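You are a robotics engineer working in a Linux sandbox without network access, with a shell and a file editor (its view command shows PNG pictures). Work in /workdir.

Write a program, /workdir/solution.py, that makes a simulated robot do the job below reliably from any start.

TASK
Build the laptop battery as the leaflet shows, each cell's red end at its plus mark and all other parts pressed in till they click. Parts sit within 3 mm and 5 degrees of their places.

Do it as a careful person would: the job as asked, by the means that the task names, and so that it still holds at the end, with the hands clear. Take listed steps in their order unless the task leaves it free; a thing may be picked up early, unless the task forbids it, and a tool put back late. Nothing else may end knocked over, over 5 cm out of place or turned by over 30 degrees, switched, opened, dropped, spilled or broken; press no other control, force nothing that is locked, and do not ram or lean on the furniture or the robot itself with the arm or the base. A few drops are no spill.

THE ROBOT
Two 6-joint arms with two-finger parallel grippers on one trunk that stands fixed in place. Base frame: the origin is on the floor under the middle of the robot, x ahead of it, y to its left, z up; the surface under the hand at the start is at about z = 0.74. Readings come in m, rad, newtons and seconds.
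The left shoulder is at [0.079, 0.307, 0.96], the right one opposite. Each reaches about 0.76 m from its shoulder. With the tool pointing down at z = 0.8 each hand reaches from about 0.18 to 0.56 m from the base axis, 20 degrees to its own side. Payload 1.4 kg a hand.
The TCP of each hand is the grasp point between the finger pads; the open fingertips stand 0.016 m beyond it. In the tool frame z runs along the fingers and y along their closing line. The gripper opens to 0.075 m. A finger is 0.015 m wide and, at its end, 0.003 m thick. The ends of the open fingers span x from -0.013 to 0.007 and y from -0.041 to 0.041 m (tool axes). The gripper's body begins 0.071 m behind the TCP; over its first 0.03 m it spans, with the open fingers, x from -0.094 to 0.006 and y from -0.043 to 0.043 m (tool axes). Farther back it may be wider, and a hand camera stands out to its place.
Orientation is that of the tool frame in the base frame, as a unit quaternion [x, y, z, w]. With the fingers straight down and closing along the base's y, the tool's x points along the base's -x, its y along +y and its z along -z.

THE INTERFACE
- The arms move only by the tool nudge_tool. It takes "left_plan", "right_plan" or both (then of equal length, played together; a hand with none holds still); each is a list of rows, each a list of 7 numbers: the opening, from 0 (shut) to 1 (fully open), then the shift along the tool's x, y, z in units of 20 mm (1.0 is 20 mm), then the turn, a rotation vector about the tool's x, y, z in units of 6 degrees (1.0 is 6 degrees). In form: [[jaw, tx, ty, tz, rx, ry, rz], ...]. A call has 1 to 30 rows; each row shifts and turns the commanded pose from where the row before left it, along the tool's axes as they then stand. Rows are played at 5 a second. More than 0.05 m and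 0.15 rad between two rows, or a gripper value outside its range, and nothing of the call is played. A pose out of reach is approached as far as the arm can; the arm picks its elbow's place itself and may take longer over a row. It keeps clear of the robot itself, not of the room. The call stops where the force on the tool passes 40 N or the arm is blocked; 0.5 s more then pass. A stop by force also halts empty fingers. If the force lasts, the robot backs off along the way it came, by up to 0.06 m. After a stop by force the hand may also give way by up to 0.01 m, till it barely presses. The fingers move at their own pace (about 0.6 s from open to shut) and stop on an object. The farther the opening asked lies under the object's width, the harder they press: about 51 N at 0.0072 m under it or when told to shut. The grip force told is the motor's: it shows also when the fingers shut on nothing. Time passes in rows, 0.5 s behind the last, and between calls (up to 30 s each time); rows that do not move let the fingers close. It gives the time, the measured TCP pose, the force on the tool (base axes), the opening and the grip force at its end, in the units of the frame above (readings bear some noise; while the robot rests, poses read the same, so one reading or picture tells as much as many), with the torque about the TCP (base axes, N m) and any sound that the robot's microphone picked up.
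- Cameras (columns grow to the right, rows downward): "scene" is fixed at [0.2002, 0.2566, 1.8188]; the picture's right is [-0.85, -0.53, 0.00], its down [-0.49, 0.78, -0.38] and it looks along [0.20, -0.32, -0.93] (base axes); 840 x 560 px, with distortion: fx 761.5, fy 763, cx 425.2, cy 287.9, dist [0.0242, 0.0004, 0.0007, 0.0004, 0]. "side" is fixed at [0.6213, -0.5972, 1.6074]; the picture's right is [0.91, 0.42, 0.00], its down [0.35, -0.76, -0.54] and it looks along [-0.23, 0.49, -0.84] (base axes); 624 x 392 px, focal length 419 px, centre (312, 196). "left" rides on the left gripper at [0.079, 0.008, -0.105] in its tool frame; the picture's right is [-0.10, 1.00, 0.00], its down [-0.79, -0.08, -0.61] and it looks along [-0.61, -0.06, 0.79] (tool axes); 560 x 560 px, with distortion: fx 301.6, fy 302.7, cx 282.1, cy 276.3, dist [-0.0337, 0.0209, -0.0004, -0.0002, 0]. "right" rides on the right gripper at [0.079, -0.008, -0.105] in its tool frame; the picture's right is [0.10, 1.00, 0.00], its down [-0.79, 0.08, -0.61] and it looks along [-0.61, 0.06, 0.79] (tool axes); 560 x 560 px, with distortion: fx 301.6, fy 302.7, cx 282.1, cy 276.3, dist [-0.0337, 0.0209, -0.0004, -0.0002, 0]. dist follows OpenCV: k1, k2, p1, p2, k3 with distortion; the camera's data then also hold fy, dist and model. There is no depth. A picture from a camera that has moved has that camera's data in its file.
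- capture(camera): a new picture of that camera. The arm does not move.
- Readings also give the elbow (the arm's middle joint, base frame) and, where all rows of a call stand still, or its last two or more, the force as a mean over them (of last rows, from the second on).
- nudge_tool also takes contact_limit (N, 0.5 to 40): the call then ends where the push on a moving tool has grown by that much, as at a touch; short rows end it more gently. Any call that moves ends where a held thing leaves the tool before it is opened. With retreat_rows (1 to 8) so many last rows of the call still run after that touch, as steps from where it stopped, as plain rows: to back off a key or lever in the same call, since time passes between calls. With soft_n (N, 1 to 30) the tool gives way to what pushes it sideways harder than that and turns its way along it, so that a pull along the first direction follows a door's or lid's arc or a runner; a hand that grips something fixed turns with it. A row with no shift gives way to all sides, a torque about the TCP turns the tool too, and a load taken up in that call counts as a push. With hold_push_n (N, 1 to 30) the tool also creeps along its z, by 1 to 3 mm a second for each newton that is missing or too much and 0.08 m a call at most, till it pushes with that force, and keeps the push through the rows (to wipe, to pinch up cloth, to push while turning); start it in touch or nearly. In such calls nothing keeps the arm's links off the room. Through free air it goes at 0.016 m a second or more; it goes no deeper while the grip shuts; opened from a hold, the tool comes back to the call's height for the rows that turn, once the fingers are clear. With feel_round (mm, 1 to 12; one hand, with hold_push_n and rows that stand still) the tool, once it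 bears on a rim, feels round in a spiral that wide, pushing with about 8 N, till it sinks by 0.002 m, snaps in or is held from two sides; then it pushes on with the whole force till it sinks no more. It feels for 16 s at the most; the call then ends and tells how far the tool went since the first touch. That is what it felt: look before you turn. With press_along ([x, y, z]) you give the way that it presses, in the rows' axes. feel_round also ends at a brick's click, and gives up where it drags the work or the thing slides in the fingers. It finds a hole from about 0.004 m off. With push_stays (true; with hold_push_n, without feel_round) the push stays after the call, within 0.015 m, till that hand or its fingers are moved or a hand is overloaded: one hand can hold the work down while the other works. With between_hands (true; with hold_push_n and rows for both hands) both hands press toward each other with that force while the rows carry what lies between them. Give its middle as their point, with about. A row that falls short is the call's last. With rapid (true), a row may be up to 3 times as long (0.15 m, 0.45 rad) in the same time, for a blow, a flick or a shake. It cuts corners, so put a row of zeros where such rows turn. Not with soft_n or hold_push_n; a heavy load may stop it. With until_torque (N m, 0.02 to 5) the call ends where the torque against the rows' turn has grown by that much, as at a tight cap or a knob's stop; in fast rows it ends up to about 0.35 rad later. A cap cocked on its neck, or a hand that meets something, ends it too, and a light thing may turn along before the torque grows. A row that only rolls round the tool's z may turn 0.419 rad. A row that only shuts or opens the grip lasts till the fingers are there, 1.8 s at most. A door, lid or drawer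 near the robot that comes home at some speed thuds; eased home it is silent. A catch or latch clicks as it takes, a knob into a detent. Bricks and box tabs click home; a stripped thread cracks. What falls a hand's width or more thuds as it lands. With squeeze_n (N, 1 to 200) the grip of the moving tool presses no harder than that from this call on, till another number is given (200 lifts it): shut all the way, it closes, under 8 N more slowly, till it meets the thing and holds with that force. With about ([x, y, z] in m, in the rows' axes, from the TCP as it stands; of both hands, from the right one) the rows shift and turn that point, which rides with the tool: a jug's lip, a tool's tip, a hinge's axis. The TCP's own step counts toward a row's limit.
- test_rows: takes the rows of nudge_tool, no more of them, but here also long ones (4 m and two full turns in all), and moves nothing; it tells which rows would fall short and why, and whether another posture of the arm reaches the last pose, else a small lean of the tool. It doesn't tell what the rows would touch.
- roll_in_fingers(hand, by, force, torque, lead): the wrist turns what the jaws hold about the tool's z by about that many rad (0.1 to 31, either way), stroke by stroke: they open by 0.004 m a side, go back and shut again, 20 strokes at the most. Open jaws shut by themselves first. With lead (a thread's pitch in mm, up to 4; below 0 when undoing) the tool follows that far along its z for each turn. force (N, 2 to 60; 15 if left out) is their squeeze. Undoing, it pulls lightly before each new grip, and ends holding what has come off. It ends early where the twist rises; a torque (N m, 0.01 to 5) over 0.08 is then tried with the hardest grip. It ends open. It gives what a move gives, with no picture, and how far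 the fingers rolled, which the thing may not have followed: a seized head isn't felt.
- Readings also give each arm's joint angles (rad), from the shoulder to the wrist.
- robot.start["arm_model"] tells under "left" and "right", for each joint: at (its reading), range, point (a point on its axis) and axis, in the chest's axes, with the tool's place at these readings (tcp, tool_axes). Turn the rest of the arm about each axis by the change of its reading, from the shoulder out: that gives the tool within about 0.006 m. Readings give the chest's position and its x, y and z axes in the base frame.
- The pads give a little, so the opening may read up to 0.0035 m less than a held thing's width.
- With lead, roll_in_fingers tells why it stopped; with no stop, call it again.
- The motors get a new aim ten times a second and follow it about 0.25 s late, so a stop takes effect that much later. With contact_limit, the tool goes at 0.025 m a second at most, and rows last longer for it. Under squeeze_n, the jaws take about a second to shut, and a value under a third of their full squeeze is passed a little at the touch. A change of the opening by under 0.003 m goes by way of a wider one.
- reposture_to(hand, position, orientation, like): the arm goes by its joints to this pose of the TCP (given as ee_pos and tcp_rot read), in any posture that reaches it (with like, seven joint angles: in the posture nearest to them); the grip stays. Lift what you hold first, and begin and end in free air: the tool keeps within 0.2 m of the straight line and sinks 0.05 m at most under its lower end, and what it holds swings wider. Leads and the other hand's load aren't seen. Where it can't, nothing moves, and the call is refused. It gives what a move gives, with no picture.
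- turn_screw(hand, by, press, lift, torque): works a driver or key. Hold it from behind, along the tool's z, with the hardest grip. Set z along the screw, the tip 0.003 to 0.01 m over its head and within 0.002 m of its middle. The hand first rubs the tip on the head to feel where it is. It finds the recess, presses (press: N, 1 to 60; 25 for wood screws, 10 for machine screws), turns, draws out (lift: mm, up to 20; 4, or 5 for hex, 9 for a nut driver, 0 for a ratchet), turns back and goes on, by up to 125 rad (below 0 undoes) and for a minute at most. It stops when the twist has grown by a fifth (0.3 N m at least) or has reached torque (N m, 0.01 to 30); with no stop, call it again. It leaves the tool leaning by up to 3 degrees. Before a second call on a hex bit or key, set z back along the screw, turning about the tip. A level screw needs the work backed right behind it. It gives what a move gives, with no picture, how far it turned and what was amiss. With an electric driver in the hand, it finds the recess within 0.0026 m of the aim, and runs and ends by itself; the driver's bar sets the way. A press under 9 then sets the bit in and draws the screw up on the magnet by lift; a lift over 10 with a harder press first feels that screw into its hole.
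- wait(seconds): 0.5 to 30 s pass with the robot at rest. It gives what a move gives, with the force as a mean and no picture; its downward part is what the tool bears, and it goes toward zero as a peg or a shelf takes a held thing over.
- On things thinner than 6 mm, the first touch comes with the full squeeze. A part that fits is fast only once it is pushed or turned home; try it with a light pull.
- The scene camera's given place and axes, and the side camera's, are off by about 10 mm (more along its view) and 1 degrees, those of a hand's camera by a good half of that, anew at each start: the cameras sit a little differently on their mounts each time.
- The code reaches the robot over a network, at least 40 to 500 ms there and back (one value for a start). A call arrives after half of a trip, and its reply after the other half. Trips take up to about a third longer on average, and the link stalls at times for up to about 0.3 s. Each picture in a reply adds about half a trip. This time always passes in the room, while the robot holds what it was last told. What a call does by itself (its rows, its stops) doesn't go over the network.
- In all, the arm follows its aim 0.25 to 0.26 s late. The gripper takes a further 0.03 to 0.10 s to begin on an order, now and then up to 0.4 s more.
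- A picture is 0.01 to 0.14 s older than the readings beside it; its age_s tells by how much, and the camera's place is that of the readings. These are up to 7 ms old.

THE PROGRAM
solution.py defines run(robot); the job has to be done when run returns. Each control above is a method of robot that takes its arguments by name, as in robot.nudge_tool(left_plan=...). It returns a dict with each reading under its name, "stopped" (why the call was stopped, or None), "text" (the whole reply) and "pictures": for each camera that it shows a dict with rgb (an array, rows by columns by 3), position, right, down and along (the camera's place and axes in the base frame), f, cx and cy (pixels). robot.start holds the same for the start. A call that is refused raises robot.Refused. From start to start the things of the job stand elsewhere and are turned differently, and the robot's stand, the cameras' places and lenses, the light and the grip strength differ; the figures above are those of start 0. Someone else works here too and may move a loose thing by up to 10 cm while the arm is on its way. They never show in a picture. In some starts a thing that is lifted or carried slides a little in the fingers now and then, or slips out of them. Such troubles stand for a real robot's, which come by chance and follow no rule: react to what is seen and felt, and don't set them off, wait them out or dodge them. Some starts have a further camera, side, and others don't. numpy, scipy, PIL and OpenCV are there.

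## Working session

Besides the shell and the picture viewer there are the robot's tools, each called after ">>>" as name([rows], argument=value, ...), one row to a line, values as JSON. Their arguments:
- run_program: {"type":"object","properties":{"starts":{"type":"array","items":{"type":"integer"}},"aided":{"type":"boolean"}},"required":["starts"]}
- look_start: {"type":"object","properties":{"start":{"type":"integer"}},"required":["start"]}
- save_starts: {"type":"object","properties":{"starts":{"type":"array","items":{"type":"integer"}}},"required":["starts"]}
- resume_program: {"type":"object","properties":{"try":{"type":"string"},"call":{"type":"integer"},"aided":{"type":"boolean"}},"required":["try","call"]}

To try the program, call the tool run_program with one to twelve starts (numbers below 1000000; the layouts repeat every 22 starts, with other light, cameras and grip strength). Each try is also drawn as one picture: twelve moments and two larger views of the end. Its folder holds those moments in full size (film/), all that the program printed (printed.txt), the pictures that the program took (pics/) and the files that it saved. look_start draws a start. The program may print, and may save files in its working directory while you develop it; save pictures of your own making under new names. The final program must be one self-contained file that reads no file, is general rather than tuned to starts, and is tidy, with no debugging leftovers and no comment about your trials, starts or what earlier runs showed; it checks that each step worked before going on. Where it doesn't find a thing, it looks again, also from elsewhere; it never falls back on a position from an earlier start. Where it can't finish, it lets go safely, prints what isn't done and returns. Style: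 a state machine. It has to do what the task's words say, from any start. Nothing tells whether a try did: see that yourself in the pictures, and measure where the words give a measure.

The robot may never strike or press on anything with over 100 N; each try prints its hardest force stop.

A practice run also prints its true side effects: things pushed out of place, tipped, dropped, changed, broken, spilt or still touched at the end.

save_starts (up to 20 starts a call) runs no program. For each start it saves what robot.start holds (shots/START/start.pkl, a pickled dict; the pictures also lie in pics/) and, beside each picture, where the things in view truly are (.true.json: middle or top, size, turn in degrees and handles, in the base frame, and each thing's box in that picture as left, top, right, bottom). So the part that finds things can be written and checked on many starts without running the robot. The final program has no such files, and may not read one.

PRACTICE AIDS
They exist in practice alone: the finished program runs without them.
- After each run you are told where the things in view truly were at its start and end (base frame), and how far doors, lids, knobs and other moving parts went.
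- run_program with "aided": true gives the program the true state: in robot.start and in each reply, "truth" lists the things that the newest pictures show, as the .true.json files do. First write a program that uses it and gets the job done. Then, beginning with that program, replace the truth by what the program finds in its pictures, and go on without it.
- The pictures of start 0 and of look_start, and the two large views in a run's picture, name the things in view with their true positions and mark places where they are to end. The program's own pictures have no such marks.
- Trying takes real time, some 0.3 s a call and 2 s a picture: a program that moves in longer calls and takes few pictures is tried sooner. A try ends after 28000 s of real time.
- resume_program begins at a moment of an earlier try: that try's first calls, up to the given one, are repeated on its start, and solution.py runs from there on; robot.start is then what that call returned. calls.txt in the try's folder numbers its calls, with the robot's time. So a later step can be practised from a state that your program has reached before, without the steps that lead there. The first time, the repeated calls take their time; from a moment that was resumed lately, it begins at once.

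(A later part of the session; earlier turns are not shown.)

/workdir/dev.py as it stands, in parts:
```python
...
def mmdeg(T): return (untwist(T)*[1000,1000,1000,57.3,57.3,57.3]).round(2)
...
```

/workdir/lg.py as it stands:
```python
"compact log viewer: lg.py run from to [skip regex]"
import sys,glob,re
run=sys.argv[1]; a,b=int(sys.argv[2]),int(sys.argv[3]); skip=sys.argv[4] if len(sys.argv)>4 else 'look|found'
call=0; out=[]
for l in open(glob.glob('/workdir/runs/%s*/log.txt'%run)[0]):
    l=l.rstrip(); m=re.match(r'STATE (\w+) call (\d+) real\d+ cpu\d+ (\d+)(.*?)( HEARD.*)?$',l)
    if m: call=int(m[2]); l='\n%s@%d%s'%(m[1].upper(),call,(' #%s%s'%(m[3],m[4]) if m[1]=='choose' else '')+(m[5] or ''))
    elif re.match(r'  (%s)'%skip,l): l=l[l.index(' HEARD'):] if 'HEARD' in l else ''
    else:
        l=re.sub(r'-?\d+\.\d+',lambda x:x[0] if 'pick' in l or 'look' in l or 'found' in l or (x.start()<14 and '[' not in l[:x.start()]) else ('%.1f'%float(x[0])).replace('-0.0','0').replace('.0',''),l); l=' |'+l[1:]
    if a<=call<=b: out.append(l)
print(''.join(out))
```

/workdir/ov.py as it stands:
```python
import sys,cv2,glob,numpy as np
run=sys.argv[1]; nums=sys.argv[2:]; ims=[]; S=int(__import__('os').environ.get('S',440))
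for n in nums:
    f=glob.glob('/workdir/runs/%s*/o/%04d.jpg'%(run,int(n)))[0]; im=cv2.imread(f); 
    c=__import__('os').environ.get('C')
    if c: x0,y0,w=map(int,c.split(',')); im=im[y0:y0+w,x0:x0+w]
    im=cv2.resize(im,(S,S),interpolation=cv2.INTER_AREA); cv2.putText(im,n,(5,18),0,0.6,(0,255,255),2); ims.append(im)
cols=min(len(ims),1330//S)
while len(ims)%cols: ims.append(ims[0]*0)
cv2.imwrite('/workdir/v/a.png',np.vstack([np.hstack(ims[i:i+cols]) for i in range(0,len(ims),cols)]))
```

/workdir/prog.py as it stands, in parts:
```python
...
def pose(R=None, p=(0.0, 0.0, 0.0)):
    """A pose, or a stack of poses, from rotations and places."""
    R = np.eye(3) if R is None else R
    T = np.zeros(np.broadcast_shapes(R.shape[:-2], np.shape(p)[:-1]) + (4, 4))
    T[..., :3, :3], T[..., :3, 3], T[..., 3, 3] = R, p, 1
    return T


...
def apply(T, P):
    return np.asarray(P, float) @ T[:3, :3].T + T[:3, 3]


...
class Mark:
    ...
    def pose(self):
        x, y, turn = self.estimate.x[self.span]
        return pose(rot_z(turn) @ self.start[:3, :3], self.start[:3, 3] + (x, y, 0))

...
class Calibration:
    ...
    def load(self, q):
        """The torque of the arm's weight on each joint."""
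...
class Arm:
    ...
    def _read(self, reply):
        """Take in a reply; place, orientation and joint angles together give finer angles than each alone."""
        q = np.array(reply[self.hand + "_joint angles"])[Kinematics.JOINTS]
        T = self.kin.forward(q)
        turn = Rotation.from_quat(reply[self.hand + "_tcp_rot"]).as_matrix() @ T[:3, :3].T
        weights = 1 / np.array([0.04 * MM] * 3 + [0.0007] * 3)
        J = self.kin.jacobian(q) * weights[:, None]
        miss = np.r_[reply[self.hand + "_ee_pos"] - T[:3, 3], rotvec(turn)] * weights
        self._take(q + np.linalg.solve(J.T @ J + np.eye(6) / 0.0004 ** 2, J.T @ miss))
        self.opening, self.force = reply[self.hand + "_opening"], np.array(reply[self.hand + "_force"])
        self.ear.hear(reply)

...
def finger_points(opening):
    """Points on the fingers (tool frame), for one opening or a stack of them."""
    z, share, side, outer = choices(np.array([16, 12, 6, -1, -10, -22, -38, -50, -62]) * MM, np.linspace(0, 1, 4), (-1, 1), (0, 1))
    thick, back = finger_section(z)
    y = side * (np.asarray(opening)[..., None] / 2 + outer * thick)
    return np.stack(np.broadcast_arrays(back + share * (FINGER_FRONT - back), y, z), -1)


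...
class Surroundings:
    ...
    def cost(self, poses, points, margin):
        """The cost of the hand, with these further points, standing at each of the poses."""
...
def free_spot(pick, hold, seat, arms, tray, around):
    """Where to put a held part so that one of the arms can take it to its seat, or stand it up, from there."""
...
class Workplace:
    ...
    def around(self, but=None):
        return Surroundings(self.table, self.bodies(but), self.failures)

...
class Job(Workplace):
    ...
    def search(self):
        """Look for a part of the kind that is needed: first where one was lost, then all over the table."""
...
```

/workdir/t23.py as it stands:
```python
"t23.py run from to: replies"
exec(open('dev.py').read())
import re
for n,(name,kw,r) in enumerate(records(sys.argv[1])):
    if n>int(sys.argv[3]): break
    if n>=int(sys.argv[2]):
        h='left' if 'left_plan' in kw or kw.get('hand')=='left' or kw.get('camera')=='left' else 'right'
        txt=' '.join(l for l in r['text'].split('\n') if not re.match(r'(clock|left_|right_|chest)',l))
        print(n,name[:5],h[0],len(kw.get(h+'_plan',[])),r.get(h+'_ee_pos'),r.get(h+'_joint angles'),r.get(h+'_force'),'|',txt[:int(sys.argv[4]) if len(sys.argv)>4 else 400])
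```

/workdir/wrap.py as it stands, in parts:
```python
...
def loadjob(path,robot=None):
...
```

View /workdir/v/a.png

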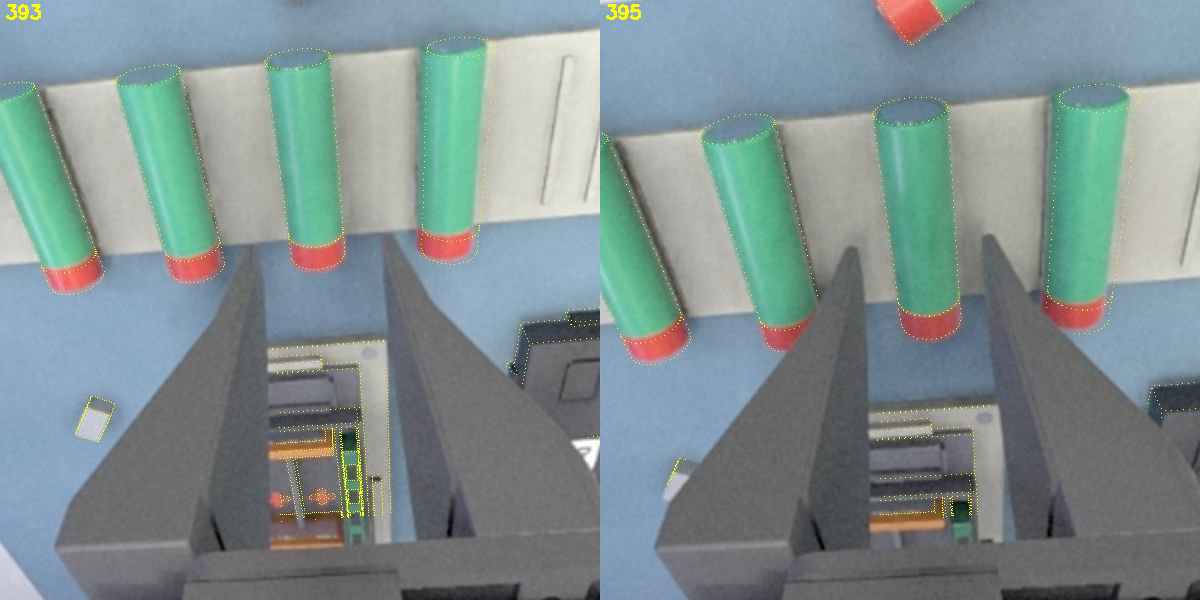

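```bash
cd /workdir && python lg.py 040_start15 234 322 'look|share' | cut -c1-250 | head -16; python lg.py 040_start17 459 745 'look|share|STATE (approach|grip|insert|release|check|tick)|found|hold|settled|opened|inspect' | cut -c1-220 | grep -v '^$' | head -60; python - <<'E'
exec(open('wrap.py').read())
job=loadjob('runs/040_start15/j/0249_set_down.pkl'); print(job.tray.pose[:3,3],[ (p.kind.name[:5],p.pose[:2,3].round(3).tolist()) for p in job.loose]); print(mmdeg(job.hold))
spot=free_spot(job.pick,job.hold,job.seats[0],job.arms,job.tray.pose,job.around()); T=spot@job.hold; print(spot[:3,3],T.round(2)); B=apply(T,BULK); print(B[np.argsort(B[:,2])[:3]], job.around().cost(T[None],finger_points(0.02),0.006))
E
```

```text
TICK_OFF@234
CHOOSE@234 #4 protection board | pick right 86.9 STAGED [0.183 0.077 0.748] yaw 106 tilt 36 toolyaw -49 open 25.4 w 7.0 along -28
APPROACH@234 | locate 0.823 [-1 -0.1 0.5 -0.9 0.5 0.1]
GRIP@238 | locate 0.857 [0.9 0.2 -0.9 -1.7 -0.9 -0.1] | gripped 0.0059 [2 -0.3 -2.3 -0.1 0.2 0] | hold 0.391 [-0.3 -0.3 0 -0.1 0 0] [64, 18]
SET_DOWN@249 | hold 0.389 [-0.6 0.6 0 0.1 0 -0.2] [29, 30] | astray 25.7 4.9 1.9 | astray 25.6 5 1.9 | JOLT Jolt('the arm does not get to its goal')
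RECOVER@257
SET_DOWN@258 | hold 0.311 [0.9 -0.8 0 0 0 0.8] [35, 42] | astray 24.5 1.9 1.6 | astray 23.6 2.4 1.6 | JOLT Jolt('the arm does not get to its goal')
RECOVER@266
SET_DOWN@267 | hold 0.386 [-0.5 0.3 0 0.1 0 0.1] [33, 48] | astray 21.6 2.7 1.6 | astray 21.2 2.6 1.6 | JOLT Jolt('the arm does not get to its goal')
RECOVER@275
SET_DOWN@276 | hold 0.364 [0.6 0.2 0 0 0 -0.2] [53, 52] | lowered [4.6 -1.7 14.6 0.1 -3.4 -1.6] F [2.2 -2 6] | opened
CHOOSE@285 #4 protection board | pick left 1.27 direct [0.226 -0.055 0.748] yaw 150 tilt 0 toolyaw -30 open 19.0 w 7.0 along -0
APPROACH@285 | locate 0.683 [7.7 -0.4 2 -2.9 -1.2 -1.8]
GRIP@289 | locate 0.451 [0.3 -0.3 0.5 -3 -0.8 0.1] | gripped 0.0059 [-0.9 -0.6 -0.6 0.2 0 0] | hold 0.718 [0.5 -0.4 0 -0.1 0 -0.4] [224, 224]
CARRY@300 | hold 0.448 [-0.1 0.2 0 0 0 0.2] [252, 177]
TICK_OFF@459
CHOOSE@459 #10 cell | pick left 0 direct [0.375 0.233 0.752] yaw -89 tilt 0 toolyaw -89 open 30.0 w 18.0 along 0
APPROACH@459 | locate 0.669 [-0.3 -0.7 -1.8 0 1 -0.3]
GRIP@461 | locate 0.651 [1.1 -0.1 -1.9 0 0.7 0.1] | gripped 0.0168 [0.7 -0.4 1 -0.1 -0.1 -0.1] | JOLT Jolt('stopped in row 6 (left hand): the held thing left the tool; the commanded pose is now the measured one')
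RECOVER@470
SEARCH@470
CHOOSE@508 #10 cell | pick left 3.62e-07 direct [0.417 0.234 0.753] yaw -89 tilt 0 toolyaw -89 open 30.0 w 18.0 along -0
APPROACH@508 | locate 0.774 [-0.5 -1.2 -2.6 0 0.8 -0.1]
GRIP@511 | locate 0.701 [0.9 -0.4 -1.8 0 1 0.1] | JOLT Jolt('the fingers do not get round the part')
RECOVER@516
CHOOSE@517 #10 cell | pick left 22.4 direct [0.415 0.235 0.753] yaw -89 tilt 18 toolyaw -89 open 30.0 w 18.0 along -0
APPROACH@517 | locate 0.773 [2.7 0.4 -3 0 0.2 -0.1]
GRIP@521 | locate 0.719 [1.5 -0.5 -2 0 0.2 0] | JOLT Jolt('the fingers do not get round the part')
RECOVER@528
CHOOSE@529 #10 cell | pick right 20.5 direct [0.232 0.235 0.749] yaw -79 tilt 30 toolyaw -259 open 30.0 w 18.0 along 0
APPROACH@529 | locate 0.676 [-0.9 1.3 -1.4 0 -1.2 -0.6]
GRIP@534 | locate 0.495 [-1.8 -0.9 -0.5 0 -1.2 -0.2] | gripped 0.0166 [-2 -1 1.4 0.4 -0.4 0]
SET_DOWN@541 | lowered [0 0.8 1 0.3 0 -0.1] F [-1 -1.7 5.4]
CHOOSE@550 #10 cell | pick right 6.04e-14 direct [0.318 0.010 0.749] yaw -89 tilt 0 toolyaw -269 open 30.0 w 18.0 along 0
APPROACH@550 | locate 0.591 [-3.3 0.7 -2.1 0 -1.9 -0.4]
GRIP@553 | locate 0.486 [-0.5 -0.1 -1.2 0 -2.4 0] | gripped 0.0168 [0.1 -0.2 -0.4 0 0.1 0]
CARRY@561
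INSERT@565
RELEASE@569
CHECK@572
TICK_OFF@573
CHOOSE@573 #11 cell | pick left 3.62e-07 direct [0.416 0.235 0.753] yaw -89 tilt 0 toolyaw -89 open 30.0 w 18.0 along 0
APPROACH@573 | locate 0.63 [1.4 -0.4 -3 0 0.7 0.1]
GRIP@576 | locate 0.661 [0.8 -0.2 -2 0 1 -0.2] | JOLT Jolt('the fingers do not get round the part')
RECOVER@582
CHOOSE@583 #11 cell | pick left 22.4 direct [0.415 0.235 0.753] yaw -89 tilt 18 toolyaw -89 open 30.0 w 18.0 along -0
APPROACH@583 | locate 0.734 [2.7 0 -3.1 0 0.2 -0.4]
GRIP@587 | locate 0.755 [2.1 -0.2 -2.3 0 0.3 -0.1] | JOLT Jolt('the fingers do not get round the part')
RECOVER@594
CHOOSE@595 #11 cell | pick left 25.4 direct [0.538 0.180 0.749] yaw 22 tilt 24 toolyaw 22 open 30.0 w 18.0 along 10
APPROACH@595 | locate 0.726 [0.8 0.3 -1.7 0 0.4 -0.3]
GRIP@599 | locate 0.652 [2.2 -0.3 -1.3 0 0.3 0.3] | gripped 0.0168 [-0.8 -0.3 1.1 0.2 -0.2 0.2]
CARRY@607
INSERT@611
RELEASE@617
CHECK@620
TICK_OFF@621
CHOOSE@621 #12 cell | pick left 3.62e-07 direct [0.416 0.235 0.753] yaw -89 tilt 0 toolyaw -89 open 30.0 w 18.0 along 0
APPROACH@621 | locate 0.568 [1.3 -0.2 -3.1 0 1 0.2]
GRIP@623 | locate 0.699 [1.1 -0.2 -2 0 0.7 -0.2] | JOLT Jolt('the fingers do not get round the part')
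RECOVER@629
CHOOSE@630 #12 cell | pick left 9.72 direct [0.416 0.235 0.753] yaw -89 tilt 0 toolyaw -269 open 30.0 w 18.0 along -0
APPROACH@630 | locate 0.454 [-1 0.3 -2 0 -2 -0.8]
GRIP@635 | locate 0.41 [-0.6 -0.3 -1.8 0 -2 -0.4] | JOLT Jolt('the fingers do not get round the part')
RECOVER@641
CHOOSE@642 #12 cell | pick left 22.7 direct [0.416 0.235 0.753] yaw -90 tilt 18 toolyaw -90 open 30.0 w 18.0 along 0
APPROACH@642 | locate 0.763 [2.1 -0.9 -2.6 0 0.4 0.5]
GRIP@647 | locate 0.732 [2.4 0 -2.4 0 0.1 0] | JOLT Jolt('the fingers do not get round the part')
RECOVER@653
CHOOSE@654 #12 cell | pick left 28.7 direct [0.416 0.235 0.753] yaw -89 tilt 18 toolyaw -89 open 30.0 w 18.0 along -0
APPROACH@654 | locate 0.611 [1.1 -0.6 -5.3 0 0.4 0.5]
GRIP@658 | locate 0.534 [-0.4 -0.2 -1.6 0 -1.1 0.1] | JOLT Jolt('the fingers do not get round the part')
RECOVER@663
CHOOSE@664 #12 cell | pick left 30.5 direct [0.415 0.235 0.753] yaw -89 tilt 12 toolyaw -269 open 30.0 w 18.0 along 0
APPROACH@664 | locate 0.534 [-0.9 0.3 -2.4 0 -3.1 -1]
[0.3487 0.0614 0.7494] [('lid', [0.501, 0.063]), ('conne', [0.421, -0.155]), ('charg', [0.315, -0.146]), ('heat ', [0.272, 0.188]), ('cell', [0.312, 0.299]), ('cell', [0.232, 0.352]), ('cell', [0.412, 0.285]), ('cell', [0.47, 0.303]), ('cell', [0.203, 0.179]), ('cell', [0.37, 0.285]), ('locki', [0.249, -0.026]), ('locki', [0.266, 0.136]), ('grey ', [0.526, -0.11]), ('grey ', [0.298, -0.06])]
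[ -36.52   -0.83   14.22 -170.96   -1.24  -55.85]
[ 0.4287 -0.0586  0.748 ] [[-0.01  1.   -0.01  0.43]
 [ 0.81  0.01  0.59 -0.1 ]
 [ 0.59  0.   -0.81  0.76]
 [ 0.    0.    0.    1.  ]]
[[ 0.3862 -0.2135  0.764 ]
 [ 0.4087 -0.2132  0.764 ]
 [ 0.4312 -0.2129  0.764 ]] [4.0874]
```

```bash
cd /workdir && python t23.py 040_start17 466 472 300 | cut -c1-260;  python t23.py 040_start17 511 516 10 | cut -c1-130; python - <<'E'
import pickle
f=open('runs/040_start17/rec.pkl','rb'); R=[]
while True:
    try: R.append(pickle.load(f)[2].get('truth'))
    except Exception: break
for n in (466,470,512,516): print(n,[(t['centre'],t['yaw'],t['tilt']) for t in R[n] if 'cell' in t['name'] and t['centre'][1]>0.15])
E
ls runs/040_start17/o | awk '$1>"0505" && $1<"0530"' | tr '\n' ' '; ls runs/040_start15/o | awk '$1>"0240" && $1<"0280"' | tr '\n' ' ';  C=100,150,600 S=600 python ov.py 040_start17 513; cp v/a.png v/b.png;  C=0,0,800 S=600 python ov.py 040_start15 254; python -c "
import cv2,numpy as np; cv2.imwrite('v/a.png',np.hstack([cv2.imread('v/b.png')[:600,:600],cv2.imread('v/a.png')[:600,:600]]))"
```

```text
466 nudge l 8 [0.3831, 0.2291, 0.7622] [0.321, 0.627, 0.0, 1.932, 0.653, 1.531, -1.236] [-0.8, -0.1, 0.2] | left joints allow a turn about the tool's z of: [0.698, -3.491]
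467 nudge l 2 [0.383, 0.2299, 0.7611] [0.319, 0.63, 0.0, 1.93, 0.651, 1.529, -1.237] [0.4, -0.5, 1.0] | left joints allow a turn about the tool's z of: [0.698, -3.491]
468 nudge l 2 [0.3831, 0.2299, 0.761] [0.318, 0.63, 0.0, 1.932, 0.649, 1.529, -1.237] [0.2, 0.5, 1.1] | left joints allow a turn about the tool's z of: [0.698, -3.491]
469 nudge l 6 [0.3824, 0.2306, 0.7899] [0.318, 0.555, 0.0, 1.913, 0.744, 1.529, -1.237] [0.2, 0.1, -0.5] | left joints allow a turn about the tool's z of: [0.698, -3.491] stopped in row 6 (left hand): the held thing left the tool; the commanded pose is now the
470 repos l 0 [0.3823, 0.2306, 0.79] [0.318, 0.555, 0.0, 1.913, 0.744, 1.529, -1.237] [-0.3, 0.1, -0.4] | 
471 nudge l 3 [0.3829, 0.2301, 0.8085] [0.318, 0.513, 0.0, 1.89, 0.803, 1.529, -1.237] [-0.2, 0.0, -1.2] | left joints allow a turn about the tool's z of: [0.698, -3.491]
472 nudge l 10 [0.391, 0.211, 0.8858] [0.368, 0.658, 0.0, 1.384, 1.316, 1.632, -0.628] [-1.9, 1.0, 0.5] | left joints allow a turn about the tool's z of: [1.396, -2.793]
511 captu l 0 None None None | taken
512 nudge l 6 [0.4252, 0.2291, 0.782] [0.286, 0.698, 0.0, 1.698, 0.813, 1.529, -1.274] [0.2, -0.1, 1.0] | left joint
513 captu l 0 None None None | taken
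514 nudge l 7 [0.4258, 0.2292, 0.7746] [0.286, 0.717, 0.0, 1.702, 0.791, 1.531, -1.269] [-2.1, -0.5, 7.8] | left joint
515 nudge l 2 [0.4259, 0.2293, 0.7746] [0.286, 0.717, 0.0, 1.702, 0.791, 1.531, -1.269] [-2.0, 0.0, 7.6] | left joint
516 nudge l 2 [0.4259, 0.2294, 0.7747] [0.286, 0.717, 0.0, 1.702, 0.791, 1.532, -1.269] [-0.8, -0.8, 6.7] | left joint
466 [([0.242, 0.227, 0.749], -80.0, 0), ([0.384, 0.225, 0.753], -90.0, 0), ([0.426, 0.225, 0.753], -90.0, 0), ([0.549, 0.169, 0.749], 21.0, 157)]
470 [([0.242, 0.227, 0.749], -80.0, 0), ([0.408, 0.223, 0.753], -90.0, 79), ([0.426, 0.225, 0.753], -90.0, 7), ([0.549, 0.169, 0.749], 21.0, 157)]
512 [([0.242, 0.227, 0.749], -80.0, 0), ([0.408, 0.223, 0.753], -90.0, 79), ([0.426, 0.225, 0.753], -90.0, 7), ([0.549, 0.169, 0.749], 21.0, 157)]
516 [([0.242, 0.227, 0.749], -80.0, 0), ([0.408, 0.223, 0.753], -90.0, 81), ([0.426, 0.225, 0.753], -90.0, 7), ([0.549, 0.169, 0.749], 21.0, 157)]
0511.jpg 0513.jpg 0521.jpg 0523.jpg 0240.jpg 0249.jpg 0253.jpg 0262.jpg 0271.jpg Traceback (most recent call last):
  File "/workdir/ov.py", line 4, in <module>
    f=glob.glob('/workdir/runs/%s*/o/%04d.jpg'%(run,int(n)))[0]; im=cv2.imread(f);
      ~~~~~~~~~~~~~~~~~~~~~~~~~~~~~~~~~~~~~~~~~~~~~~~~~~~~~~^^^
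IndexError: list index out of range
```

View /workdir/v/a.png

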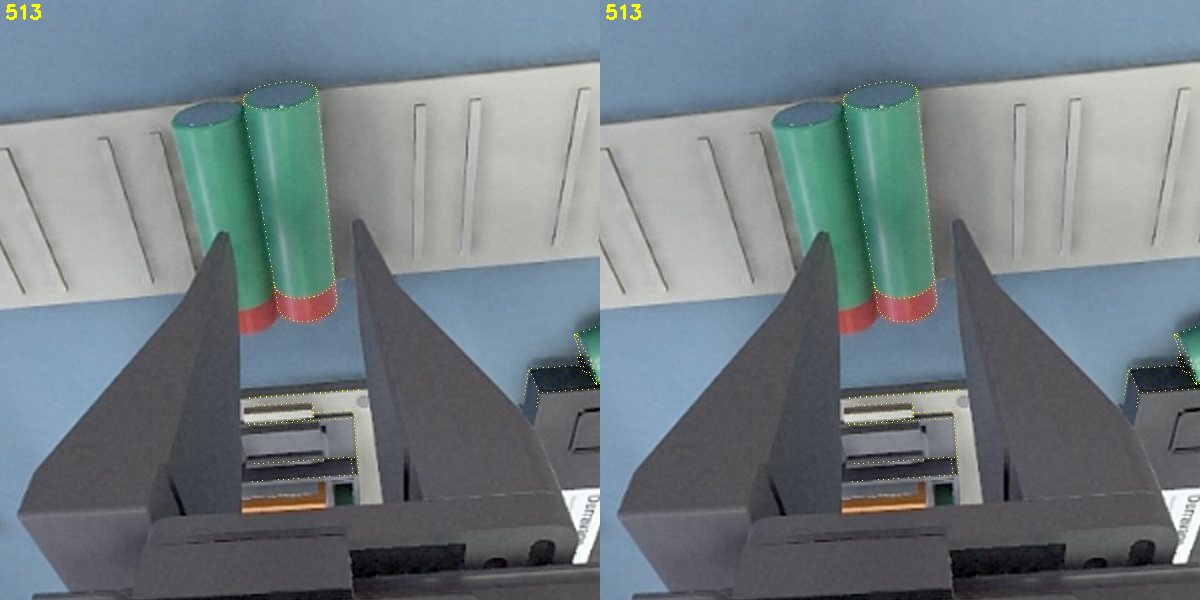

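```bash
cd /workdir && python lg.py 040_start14 291 430 'look|share|STATE (approach|grip)' | cut -c1-420 | head -24; python - <<'E'
import pickle
def truth(run):
    f=open('runs/%s/rec.pkl'%run,'rb'); R=[]
    while True:
        try: R.append(pickle.load(f)[2].get('truth'))
        except Exception: return R
R=truth('040_start14'); last=None
for n in range(300,400):
    x=[(t['centre'],t['yaw'],t['tilt']) for t in R[n] or [] if 'connector' in t['name']]
    if x and x!=last: print(n,x,end='; '); last=x
R=truth('040_start20'); print()
for n in (548,551,553,595,750,810): print(n,[(t['centre'],t['yaw'],t['tilt']) for t in R[n] if 'cell' in t['name'] and t['centre'][1]<0.2])
E
ls runs/040_start14/o | awk '$1>"0300" && $1<"0400"' | tr '\n' ' '
```

```text
TICK_OFF@291
CHOOSE@291 #5 connector block | pick right 7.89 direct [0.398 -0.219 0.749] yaw 175 tilt 8 toolyaw -5 open 19.0 w 7.0 along 0
APPROACH@291 | locate 0.803 [0.3 0 2.9 -1.5 -0.8 -0.1]
GRIP@295 | locate 0.378 [1.9 -0.3 2.6 -1.6 -1 -0.2] | gripped 0.0059 [-0.1 -0.7 -0.6 0.1 0 0.2] | hold 0.562 [0.4 -0.3 0 0 0 0] [213, 216]
CARRY@303 | hold 0.684 [-0.1 -0.2 0 0 0 0.2] [195, 196]
INSERT@307 | hold 0.399 [0 0.9 0 0 0 -0.3] [190, 172] | settled [-0.6 0 10.6 -0.2 0 0] F [1.2 0.7 0.3] | lowered [-1.8 1.7 6.7 0.2 0.2 -0.1] F [-0.4 0.6 4.1] | rub [-0.7 0 0] [-1.5 1 6.5 0.2 0.3 0.1] F [2.2 2.7 2.5] | rub [-1.1 -0.1 0] [0 -0.6 6.1 -0.1 0.1 -0.1] F [2.5 2.2 2.7] | rub [-1.5 -0.1 0] [1.1 -4.3 3.5 -0.4 -0.3 -0.2] F [3.3 1.5 -0.5] | lowered [0.5 -0.8 3.3 0 -0.3 -0.1] F [-0.1 -0.1 -0.6] | lowered [-1.6 0.
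RELEASE@319 | opened
CHECK@322 | inspect 0.0379 [-3 -2.7 0 -0.5 0.2 -0.4]
TAKE_BACK@323
CHOOSE@323 #5 connector block | pick left 0 direct [0.452 0.055 0.761] yaw -88 tilt 0 toolyaw -88 open 19.0 w 7.0 along 0
APPROACH@323 | locate 0.395 [-5.4 -12.1 -0.6 -3.7 1.1 -0.1]
CHOOSE@326 #5 connector block | pick left 2.56e-07 direct [0.440 0.061 0.761] yaw -88 tilt 0 toolyaw -88 open 19.0 w 7.0 along 0
APPROACH@326 | locate 0.33 [0.2 -0.4 -0.8 -1.1 0.8 -0.1]
GRIP@328 | locate 0.169 [-1.8 -0.5 -0.6 -1.4 0.6 0.2] | gripped 0 [0.7 0 2.3 -0.1 0 -0.1]
SEARCH@339 | found connector block [0.212 0.311 0.267 0.000] [0.157 0.311 0.267 0.000] [0.131 0.628 0.123 0.000] | found connector block [0.212 0.311 0.267 0.000] [0.157 0.311 0.267 0.000] [0.131 0.628 0.123 0.000] | found connector block [0.210 0.311 0.267 0.000] [0.164 0.311 0.267 0.000] [0.131 0.628 0.123 0.000] | found connector block [0.212 0.311 0.267 0.000] [0.157 0.311 0.267 0.000] [0.095 0.522 0.267 0.000] |
CHOOSE@374 #5 connector block | pick left 16.4 direct [0.398 0.312 0.751] yaw -178 tilt 0 toolyaw 2 open 19.0 w 7.0 along -4
APPROACH@374 | locate 0.454 [-0.9 2.5 -0.5 1.9 0 0]
GRIP@376 | locate 0.299 [-2.2 0.3 -0.5 1.4 -1.5 0.2] | gripped 0 [0.5 -0.3 0.8 0 -0.1 0.1]
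SEARCH@384 | found connector block [0.168 0.405 0.310 1.000] [0.113 0.413 0.293 0.000] [0.107 0.359 0.275 1.000] | found connector block [0.175 0.405 0.310 1.000] [0.147 0.408 0.304 0.000] [0.141 0.352 0.275 0.000] | found connector block [0.216 0.405 0.310 1.000] [0.185 0.408 0.304 0.000] [0.154 0.408 0.304 0.000] | found connector block [0.184 0.408 0.304 0.000] [0.154 0.408 0.304 0.000] [0.125 0.663 0.235 0.000] |
CHOOSE@422 #5 connector block | pick
SEARCH@422 | found connector block [0.143 0.553 -0.146 0.000] [0.107 0.552 -0.145 0.000] [0.053 0.509 0.292 0.000] | found connector block | found connector block [0.143 0.553 -0.146 0.000] [0.107 0.552 -0.145 0.000] [0.074 0.408 0.318 1.000] | found connector block | found connector block [0.129 0.556 -0.143 0.000] [0.107 0.553 -0.145 0.000] [0.107 0.419 0.290 0.000] | found connector block | found connector block [
300 [([0.367, -0.231, 0.749], -8.0, 6)]; 302 [([0.366, -0.231, 0.78], -8.0, 6)]; 304 [([0.366, -0.231, 0.805], -8.0, 6)]; 305 [([0.432, 0.046, 0.806], 90.0, 1)]; 306 [([0.432, 0.047, 0.791], 91.0, 1)]; 308 [([0.433, 0.045, 0.775], 90.0, 1)]; 310 [([0.431, 0.043, 0.77], 91.0, 0)]; 311 [([0.433, 0.044, 0.769], 91.0, 0)]; 312 [([0.434, 0.045, 0.77], 91.0, 1)]; 313 [([0.433, 0.045, 0.77], 91.0, 0)]; 314 [([0.436, 0.047, 0.767], 90.0, 1)]; 315 [([0.435, 0.046, 0.767], 91.0, 1)]; 316 [([0.434, 0.045, 0.767], 91.0, 1)]; 317 [([0.431, 0.043, 0.764], 90.0, 0)]; 318 [([0.431, 0.044, 0.763], 90.0, 0)]; 319 [([0.432, 0.045, 0.763], 90.0, 0)]; 320 [([0.434, 0.048, 0.77], 90.0, 1)]; 321 [([0.431, 0.047, 0.766], 91.0, 19)]; 322 [([0.414, 0.044, 0.757], 90.0, 127)]; 333 [([0.414, 0.044, 0.757], 90.0, 125)]; 334 [([0.415, 0.044, 0.757], 90.0, 123)]; 335 [([0.415, 0.044, 0.757], 90.0, 122)]; 336 [([0.416, 0.044, 0.755], 90.0,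 108)]; 338 [([0.415, 0.045, 0.755], 90.0, 106)]; 339 [([0.415, 0.045, 0.755], 90.0, 107)]; 
548 [([0.415, -0.022, 0.758], -90.0, 5), ([0.394, -0.022, 0.758], -90.0, 6)]
551 [([0.415, 0.122, 0.758], -90.0, 34), ([0.415, -0.022, 0.758], -90.0, 5), ([0.394, -0.022, 0.758], -90.0, 6)]
553 [([0.415, 0.122, 0.758], -90.0, 34), ([0.415, -0.022, 0.758], -90.0, 5), ([0.394, -0.022, 0.758], -90.0, 6)]
595 [([0.415, 0.122, 0.758], -90.0, 34), ([0.415, -0.022, 0.758], -90.0, 5), ([0.394, -0.022, 0.758], -90.0, 6)]
750 [([0.416, 0.122, 0.758], -90.0, 28), ([0.415, -0.022, 0.758], -90.0, 4), ([0.394, -0.022, 0.758], -90.0, 11), ([0.415, 0.05, 0.758], -90.0, 7)]
810 [([0.394, 0.05, 0.758], -90.0, 7), ([0.415, 0.122, 0.758], -90.0, 34), ([0.394, 0.122, 0.758], -90.0, 77), ([0.415, -0.022, 0.758], -90.0, 4), ([0.394, -0.022, 0.758], -90.0, 11), ([0.415, 0.05, 0.758], -90.0, 9)]
0303.jpg 0307.jpg 0309.jpg 0323.jpg 0326.jpg 0328.jpg 0330.jpg 0376.jpg 0378.jpg 
```

```bash
cd /workdir && python t23.py 040_start14 315 322 10 | cut -c1-130; grep -A12 "STATE insert call 307" runs/040_start14/log.txt | cut -c1-170 | tail -7; python - <<'E'
import pickle
f=open('runs/040_start14/rec.pkl','rb')
for n in range(324):
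    name,kw,r=pickle.load(f)
    if 317<=n<=321: print(n,name,[[round(x,2) for x in row] for row in list(kw.values())[0]][:3],r['clock'],r['left_opening'],r.get('heard'))
E
C=200,200,400 S=400 python ov.py 040_start14 309 323 330
```

```text
315 nudge r 3 [0.4336, 0.064, 0.7926] [0.817, 1.162, 0.0, 0.763, 1.059, 1.517, -0.813] [2.2, 2.7, 2.5] | right join
316 nudge r 3 [0.4305, 0.0631, 0.792] [0.819, 1.159, 0.0, 0.771, 1.061, 1.517, -0.81] [2.5, 2.2, 2.7] | right join
317 nudge r 3 [0.427, 0.0629, 0.7892] [0.824, 1.154, 0.0, 0.792, 1.052, 1.518, -0.803] [3.3, 1.5, -0.5] | right join
318 nudge r 3 [0.4304, 0.0608, 0.7891] [0.819, 1.15, 0.0, 0.799, 1.042, 1.524, -0.806] [-0.1, -0.1, -0.6] | right join
319 nudge r 3 [0.4316, 0.0622, 0.7879] [0.815, 1.164, 0.0, 0.778, 1.051, 1.515, -0.806] [-3.6, -3.3, 0.6] | right join
320 nudge r 2 [0.4334, 0.0642, 0.7953] [0.817, 1.162, 0.0, 0.75, 1.072, 1.515, -0.806] [-2.8, -2.5, -0.8] | right join
321 nudge r 2 [0.4308, 0.0643, 0.7921] [0.817, 1.164, 0.0, 0.759, 1.066, 1.51, -0.805] [2.0, 1.8, 0.0] | right join
322 nudge r 5 [0.432, 0.0663, 0.8239] [0.819, 1.152, 0.0, 0.66, 1.173, 1.508, -0.806] [-3.3, -2.7, -0.1] | right join
  rub [-1.099 -0.053 -0.000] [0.0 -0.6 6.1 -0.1 0.1 -0.1] F [2.5 2.2 2.7]
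  rub [-1.5 -0.1 -0.0] [1.1 -4.3 3.5 -0.4 -0.3 -0.2] F [3.3 1.5 -0.5]
  lowered [0.5 -0.8 3.3 -0.0 -0.3 -0.1] F [-0.100 -0.100 -0.600]
  lowered [-1.6 0.6 3.0 -0.0 0.2 -0.2] F [-3.6 -3.3 0.6]
STATE release call 319 real650 cpu111 5 connector block
  opened
STATE check call 322 real652 cpu111 5 connector block
317 nudge_tool [[0.0, -0.43, 0.03, -0.25, 0.16, -0.19, -0.1], [0.0, 0.01, 0.16, 0.04, -0.08, 0.03, -0.0], [0.0, 0.0, 0.0, 0.0, 0.0, 0.0, 0.0]] 598.9 0.0 None
318 nudge_tool [[0.0, 0.02, -0.85, -0.45, 0.49, -0.19, -0.03], [0.0, 0.01, -0.04, 0.01, 0.02, -0.01, -0.01], [0.0, 0.0, 0.0, 0.0, 0.0, 0.0, 0.0]] 600.2 0.0 None
319 nudge_tool [[0.0, 0.24, 0.13, 0.76, -0.22, 0.11, 0.05], [0.0, 0.0, -0.02, 0.04, -0.0, -0.01, -0.0], [0.0, 0.0, 0.0, 0.0, 0.0, 0.0, 0.0]] 601.6 0.0 None
320 nudge_tool [[0.0, -0.18, 0.07, -0.42, 0.02, -0.03, 0.05], [0.0, 0.0, 0.0, 0.0, 0.0, 0.0, 0.0]] 602.8 0.0 None
321 nudge_tool [[0.17, 0.0, 0.0, 0.0, 0.0, 0.0, 0.0], [0.17, 0.0, 0.0, 0.0, 0.0, 0.0, 0.0]] 604.1 0.0 None
```

View /workdir/v/a.png

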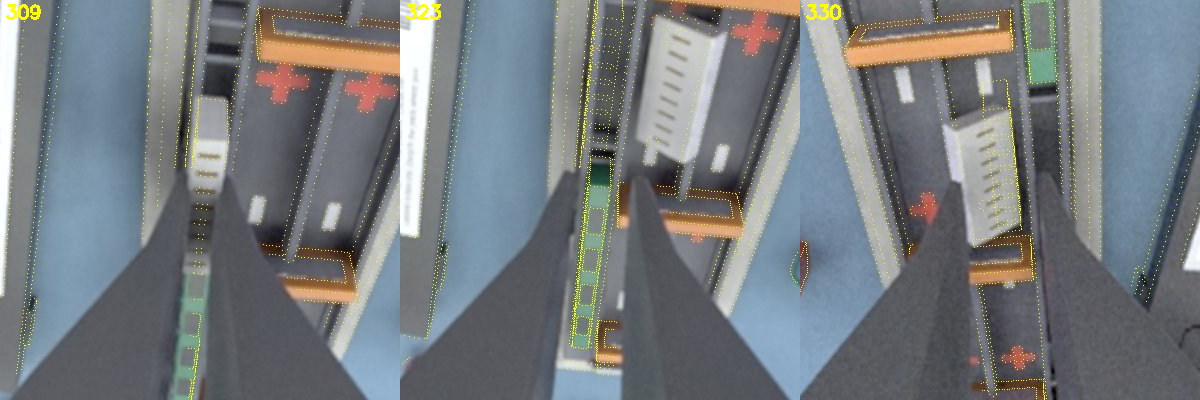

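```bash
cd /workdir && cat > t35.py <<'E'
"t35.py runs: insertion trouble against elbow bend"
import sys,glob,pickle,re,numpy as np
rows=[]
for pre in sys.argv[1:]:
  for d in sorted(glob.glob('runs/%s*/'%pre)):
    f=open(d+'rec.pkl','rb'); R=[]
    while True:
        try: name,kw,r=pickle.load(f); R.append((list(kw)[0][:-5] if name=='nudge_tool' else None,r))
        except Exception: break
    L=open(d+'log.txt').read().split('STATE ')
    for a,b in zip(L,L[1:]):
        m=re.match(r'insert call (\d+) \S+ \S+ (\d+)',a)
        if not m or 'lowered' not in a or int(m[2])>7: continue
        n=int(m[1]); hand,r=R[n+3]
        if not hand: continue
        q=r[hand+'_joint angles']; low=[float(x) for x in re.search(r'lowered \[(.*?)\]',a)[1].split()]; st=[float(x) for x in re.search(r'settled \[(.*?)\]',a)[1].split()]
        jump=np.nan
        if b.startswith('release'):
            k=int(b.split()[2]); jump=np.linalg.norm(np.subtract(R[k+1][1][hand+'_ee_pos'],R[k][1][hand+'_ee_pos']))*1e3
        rows.append((q[3],int(m[2]),a.count('rub'),np.hypot(*low[:2]),np.hypot(*st[:2]),jump,not b.startswith('release')))
a=np.array(rows)
for lo,hi in ((0,0.9),(0.9,1.1),(1.1,1.3),(1.3,1.5),(1.5,1.8),(1.8,3)):
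    b=a[(a[:,0]>=lo)&(a[:,0]<hi)]; print(lo,hi,'n',len(b),'rubbed %.2f mean rubs %.1f low %.2f settled %.2f jump %.1f max %.1f fail %.2f'%((b[:,2]>0).mean(),b[:,2].mean(),b[:,3].mean(),b[:,4].mean(),np.nanmean(b[:,5]),np.nanmax(b[:,5]),b[:,6].mean()))
for k in range(8):
    b=a[a[:,1]==k]; print(k,len(b),'elbow %.2f rubs %.1f fail %.2f'%(b[:,0].mean(),b[:,2].mean(),b[:,6].mean()),end=' | ')
E
python t35.py 033 035 040
```

```text
0 0.9 n 53 rubbed 0.51 mean rubs 1.4 low 0.87 settled 0.79 jump 1.5 max 7.9 fail 0.11
0.9 1.1 n 32 rubbed 0.50 mean rubs 1.1 low 0.98 settled 0.78 jump 1.3 max 3.1 fail 0.00
1.1 1.3 n 23 rubbed 0.30 mean rubs 1.1 low 0.81 settled 0.57 jump 1.0 max 2.6 fail 0.09
1.3 1.5 n 26 rubbed 0.19 mean rubs 0.7 low 0.85 settled 0.71 jump 0.8 max 2.1 fail 0.00
1.5 1.8 n 24 rubbed 0.33 mean rubs 1.4 low 0.96 settled 0.61 jump 0.5 max 1.3 fail 0.21
1.8 3 n 5 rubbed 0.20 mean rubs 0.2 low 0.69 settled 0.43 jump 0.5 max 0.7 fail 0.00
0 22 elbow 1.21 rubs 0.7 fail 0.00 | 1 22 elbow 1.07 rubs 0.6 fail 0.00 | 2 22 elbow 1.14 rubs 0.5 fail 0.00 | 3 23 elbow 1.26 rubs 2.0 fail 0.22 | 4 18 elbow 1.18 rubs 1.4 fail 0.06 | 5 22 elbow 0.93 rubs 2.2 fail 0.23 | 6 17 elbow 1.15 rubs 0.9 fail 0.06 | 7 17 elbow 1.05 rubs 0.9 fail 0.06 | 
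```

```bash
cd /workdir && python lg.py 040_start20 550 812 'look|share|found|STATE (approach|grip|insert|release|check|tick)|hold|locate' | sed 's/tap \([0-9]*\) \[\([^ ]*\) \([^ ]*\) \([^]]*\)\]/\1:\4/g; s/ | tapped//g; s/again /\n   /g' | cut -c1-200 | grep -v '^$' | head -50; python t23.py 040_start20 551 552 200 | cut -c1-300
```

```text
RECOVER@552
SEARCH@552
CHOOSE@595 #10 cell
MEND@595 | 
   contact plate -106 | 6:-0.7 | 11:-1.3 | 
   contact plate -35.5 | 6:-0.9 | 11:-1.9 | 
   connector block -6 | 6:-0.7 | 11:-2.5 | 
   charge gauge -51.6 | 6:-1.3 | 11:-2.2 | 
   contact plate -106 | 9:-1.2 | 16:-1.8 HEARD pop | 
   contact plate -35.5 | 9:-1.6 | 16:-2.1 | 
   connector block -6 | 9:-1.2 | 16:-3.5 | 
   charge gauge -51.6 | 9:-2.1 | 16:-2.3 | 
   heat sensor -89.4 | 9:-1.3 | 16:-3.3 | 
   protection board 63.7 | 9:-2 | 16:-3.3 | 
   contact plate 35.5 | 9:-2.2 HEARD snap | 
   contact plate 106 | 9:-2.5 HEARD snap
CHOOSE@718 #10 cell | pick left 3.62e-07 direct [0.510 0.286 0.752] yaw -90 tilt 0 toolyaw -90 open 30.0 w 18.0 along 0
APPROACH@718
GRIP@722 | gripped 0.0167 [-0.2 -0.1 0.9 0.1 0 0.2]
CARRY@730
INSERT@734 | settled [0.1 -0.2 19.7 -0.1 0 0] F [0.9 0.1 -1.8] HEARD pop
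RELEASE@740 | opened
CHECK@743 | inspect 0.606 [-1 -0.8 -3 0 -0.4 0.2]
TICK_OFF@744
CHOOSE@744 #11 cell
MEND@744 | 
   contact plate -35.5 | 6:-0.6 | 11:-1.1 | 
   contact plate 35.5 | 6:-0.1 HEARD snap
CHOOSE@762 #11 cell | pick left 1.76 direct [0.233 0.302 0.749] yaw -14 tilt 0 toolyaw -14 open 30.0 w 18.0 along 0
APPROACH@762
GRIP@765 | gripped 0.0167 [1.8 -1 0.9 0.2 0.4 0]
CARRY@772
INSERT@776 | settled [-0.1 -0.5 19.7 0.1 -0.1 0.3] F [0 0 0.6]
RELEASE@781 | opened
CHECK@784 | inspect 0.542 [-1 0.4 -1.7 0 1.6 -0.2]
TICK_OFF@785
CHOOSE@785 #12 cell | pick left 7.11 direct [0.328 0.342 0.749] yaw -180 tilt 0 toolyaw 0 open 30.0 w 18.0 along 0
APPROACH@785
GRIP@787 | gripped 0.0167 [1 -0.2 0.8 0 0 -0.2]
CARRY@797
INSERT@801 | settled [-0.1 -0.2 20.3 0.1 0.1 -0.1] F [-0.3 -0.8 0]
RELEASE@806 | opened
CHECK@809 | inspect 0.281 [-2.7 -0.6 -0.9 0 0.1 0.1]
TICK_OFF@810
CHOOSE@810 #13 cell | pick
SEARCH@810
551 nudge l 12 [0.4106, 0.0508, 0.8168] [0.691, 0.838, 0.0, 1.292, 1.002, 1.56, -0.841] [2.0, -1.7, 0.0] | left joints allow a turn about the tool's z of: [1.222, -2.967] heard: pop, pop stopped in row 12 (left hand): the held thing left the tool; the commanded pose is now the measured one
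552 repos l 0 [0.4105, 0.051, 0.8166] [0.691, 0.838, 0.0, 1.292, 1.002, 1.56, -0.841] [0.6, 0.6, -0.8] | 
```

```bash
cd /workdir && python lg.py 040_start21 640 910 'look|share|found|STATE (approach|grip|insert|release|tick)|hold|locate' | sed 's/tap \([0-9]*\) \[\([^ ]*\) \([^ ]*\) \([^]]*\)\]/\1:\4/g; s/ | tapped//g; s/again /\n   /g' | cut -c1-330 | grep -v '^$' | head -50; grep -h "HEARD" runs/040_start21/log.txt | grep -o "HEARD.*" | tr '\n' ' '
```

```text
CARRY@645
INSERT@649 | settled [1.1 0.3 12.6 0.1 0.1 0] F [-1.5 0.9 0.1] HEARD pop
RELEASE@655 | opened
CHECK@658 | inspect 0.568 [0.9 1.5 4.7 -7.1 0.1 -0.1] | pinched 0.0559 | inspect 0.522 [0.3 -0.2 0.9 0.3 0.2 0]
TAKE_BACK@665
CHOOSE@665 #14 lid | pick left 2.56e-07 direct [0.395 0.058 0.766] yaw -90 tilt 0 toolyaw -90 open 67.6 w 55.6 along 0
APPROACH@665
GRIP@668 | gripped 0.0553 [0 -0.5 0.9 -0.1 0 0]
SET_DOWN@676 | lowered [0.3 2 2.1 0.5 -0.1 0] F [-1.2 1.7 4.5] | opened
CHOOSE@686 #14 lid
MEND@686 | 
   contact plate 106 | 6:-0.3 | 11:-0.6 HEARD pop | 
   contact plate 35.5 | 6:-0.4 | 11:-0.8 | 
   protection board 63.7 | 6:-0.4 | 11:-1 | 
   connector block -6 | 6:-0.7 | 11:-1.3 | 
   contact plate 106 | 9:-0.6 HEARD snap | 
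   contact plate 35.5 | 9:-0.7 | 16:-1.1 | 
   protection board 63.7 | 9:-0.7 | 16:-1.2 | 
   connector block -6 | 9:-0.9 | 16:-1.5 | 
   contact plate -35.5 | 9:-1.1 | 16:-1.3 | 
   charge gauge -51.6 | 9:-0.7 | 16:-1.4 | 
   heat sensor -89.4 | 9:-0.9 | 16:-2.6 | 
   contact plate -106 | 9:-0.8 HEARD snap
CHOOSE@807 #14 lid | pick left 0.928 direct [0.507 0.099 0.747] yaw 90 tilt 0 toolyaw -270 open 67.6 w 55.6 along 0
APPROACH@807
GRIP@810 | gripped 0.0553 [1.2 0.8 1 0.1 -0.1 0.3]
CARRY@819
INSERT@824 | settled [1.1 0 11.8 0.1 0.1 0.1] F [-1.2 0 -0.1]
RELEASE@830 | opened
CHECK@833 | inspect 0.562 [1.9 2.8 7 -8.4 1.8 -0.1] | pinched 0.0559 | inspect 0.534 [1.5 -0.5 3.2 0.4 2.3 0.3] | pinched 0.0559 | inspect 0.535 [2.1 -0.3 3.1 0.3 2.1 0.2]
TAKE_BACK@846
CHOOSE@846 #14 lid | pick left 0 direct [0.395 0.058 0.766] yaw -90 tilt 0 toolyaw -90 open 67.6 w 55.6 along 0
APPROACH@846
GRIP@849 | gripped 0.0553 [-1.1 0.6 0.8 0.1 0.1 0.1]
SET_DOWN@859 | lowered [-0.1 2.8 1.5 0.6 -0.1 -0.1] F [-0.1 -0.5 3.9] | opened
CHOOSE@869 #14 lid | pick left 1.07 direct [0.506 0.098 0.747] yaw 90 tilt 0 toolyaw -270 open 67.6 w 55.6 along 0
APPROACH@869
GRIP@872 | gripped 0.0553 [1.1 0.7 0.8 -0.1 0.1 0.2]
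CARRY@880
INSERT@885 | settled [-0.3 0 10.1 -0.1 0 -0.1] F [-0.2 0.2 -0.6]
RELEASE@889 | opened
CHECK@892 | inspect 0.578 [0.1 0.9 4.2 -5.9 -0.8 0.2] | pinched 0.0559 | inspect 0.555 [0.5 0.1 0.6 0.5 0.3 0.1]
PRESS@900 | 6:0.3 | 11:0 | 16:-0.7 HEARD snap
TICK_OFF@909
CHOOSE@909 #15 locking tab | pick left 7.4 direct [0.323 -0.128 0.748] yaw 145 tilt 12 toolyaw -35 open 42.0 w 30.0 along -0
APPROACH@909
HEARD snap HEARD snap HEARD snap HEARD snap HEARD snap HEARD snap HEARD snap HEARD snap HEARD pop HEARD snap HEARD pop HEARD pop HEARD snap HEARD snap HEARD snap HEARD snap HEARD snap HEARD snap HEARD snap 
```

```bash
cd /workdir && for r in runs/03[35]_* runs/040_*; do awk '/^STATE/{k=$NF; s=$2} /HEARD.*pop/{w=$1; if(w=="tap")w=w $2; print k,s,w}' $r/log.txt; done | sort | uniq -c | sort -rn | head -24; echo; for r in runs/03[35]_* runs/040_*; do awk '/^STATE/{k=$NF; s=$2} /^  tap /{f=$2; n[s" "f]++; if(/snap/)c[s" "f]++} /^  tapped.*snap/{c[s" "f]++; late[s" "f]++} END{for(x in n)print x,n[x],c[x]+0,late[x]+0}' $r/log.txt; done | awk '{n[$1" "$2]+=$3; c[$1" "$2]+=$4; l[$1" "$2]+=$5} END{for(x in n)print x,"taps",n[x],"snaps",c[x],"late",l[x]}' | sort -k1,1 -k2n
```

```text
     16 cell release opened
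      7 cell insert settled
      4 cell check tap4
      2 lid mend tapped
      1 pop search STATE
      1 plate press tapped
      1 plate insert lowered
      1 lid insert settled
      1 lid insert look
      1 cell mend tapped
      1 cell check tapped
      1 cell check tap8
      1 cell carry JOLT
      1 block release opened

check 4 taps 12 snaps 0 late 0
check 8 taps 12 snaps 0 late 0
mend 6 taps 64 snaps 34 late 0
mend 9 taps 29 snaps 6 late 0
mend 11 taps 30 snaps 0 late 0
mend 16 taps 23 snaps 1 late 0
press 6 taps 191 snaps 176 late 0
press 8 taps 1 snaps 1 late 0
press 11 taps 15 snaps 1 late 0
press 16 taps 14 snaps 13 late 13
```

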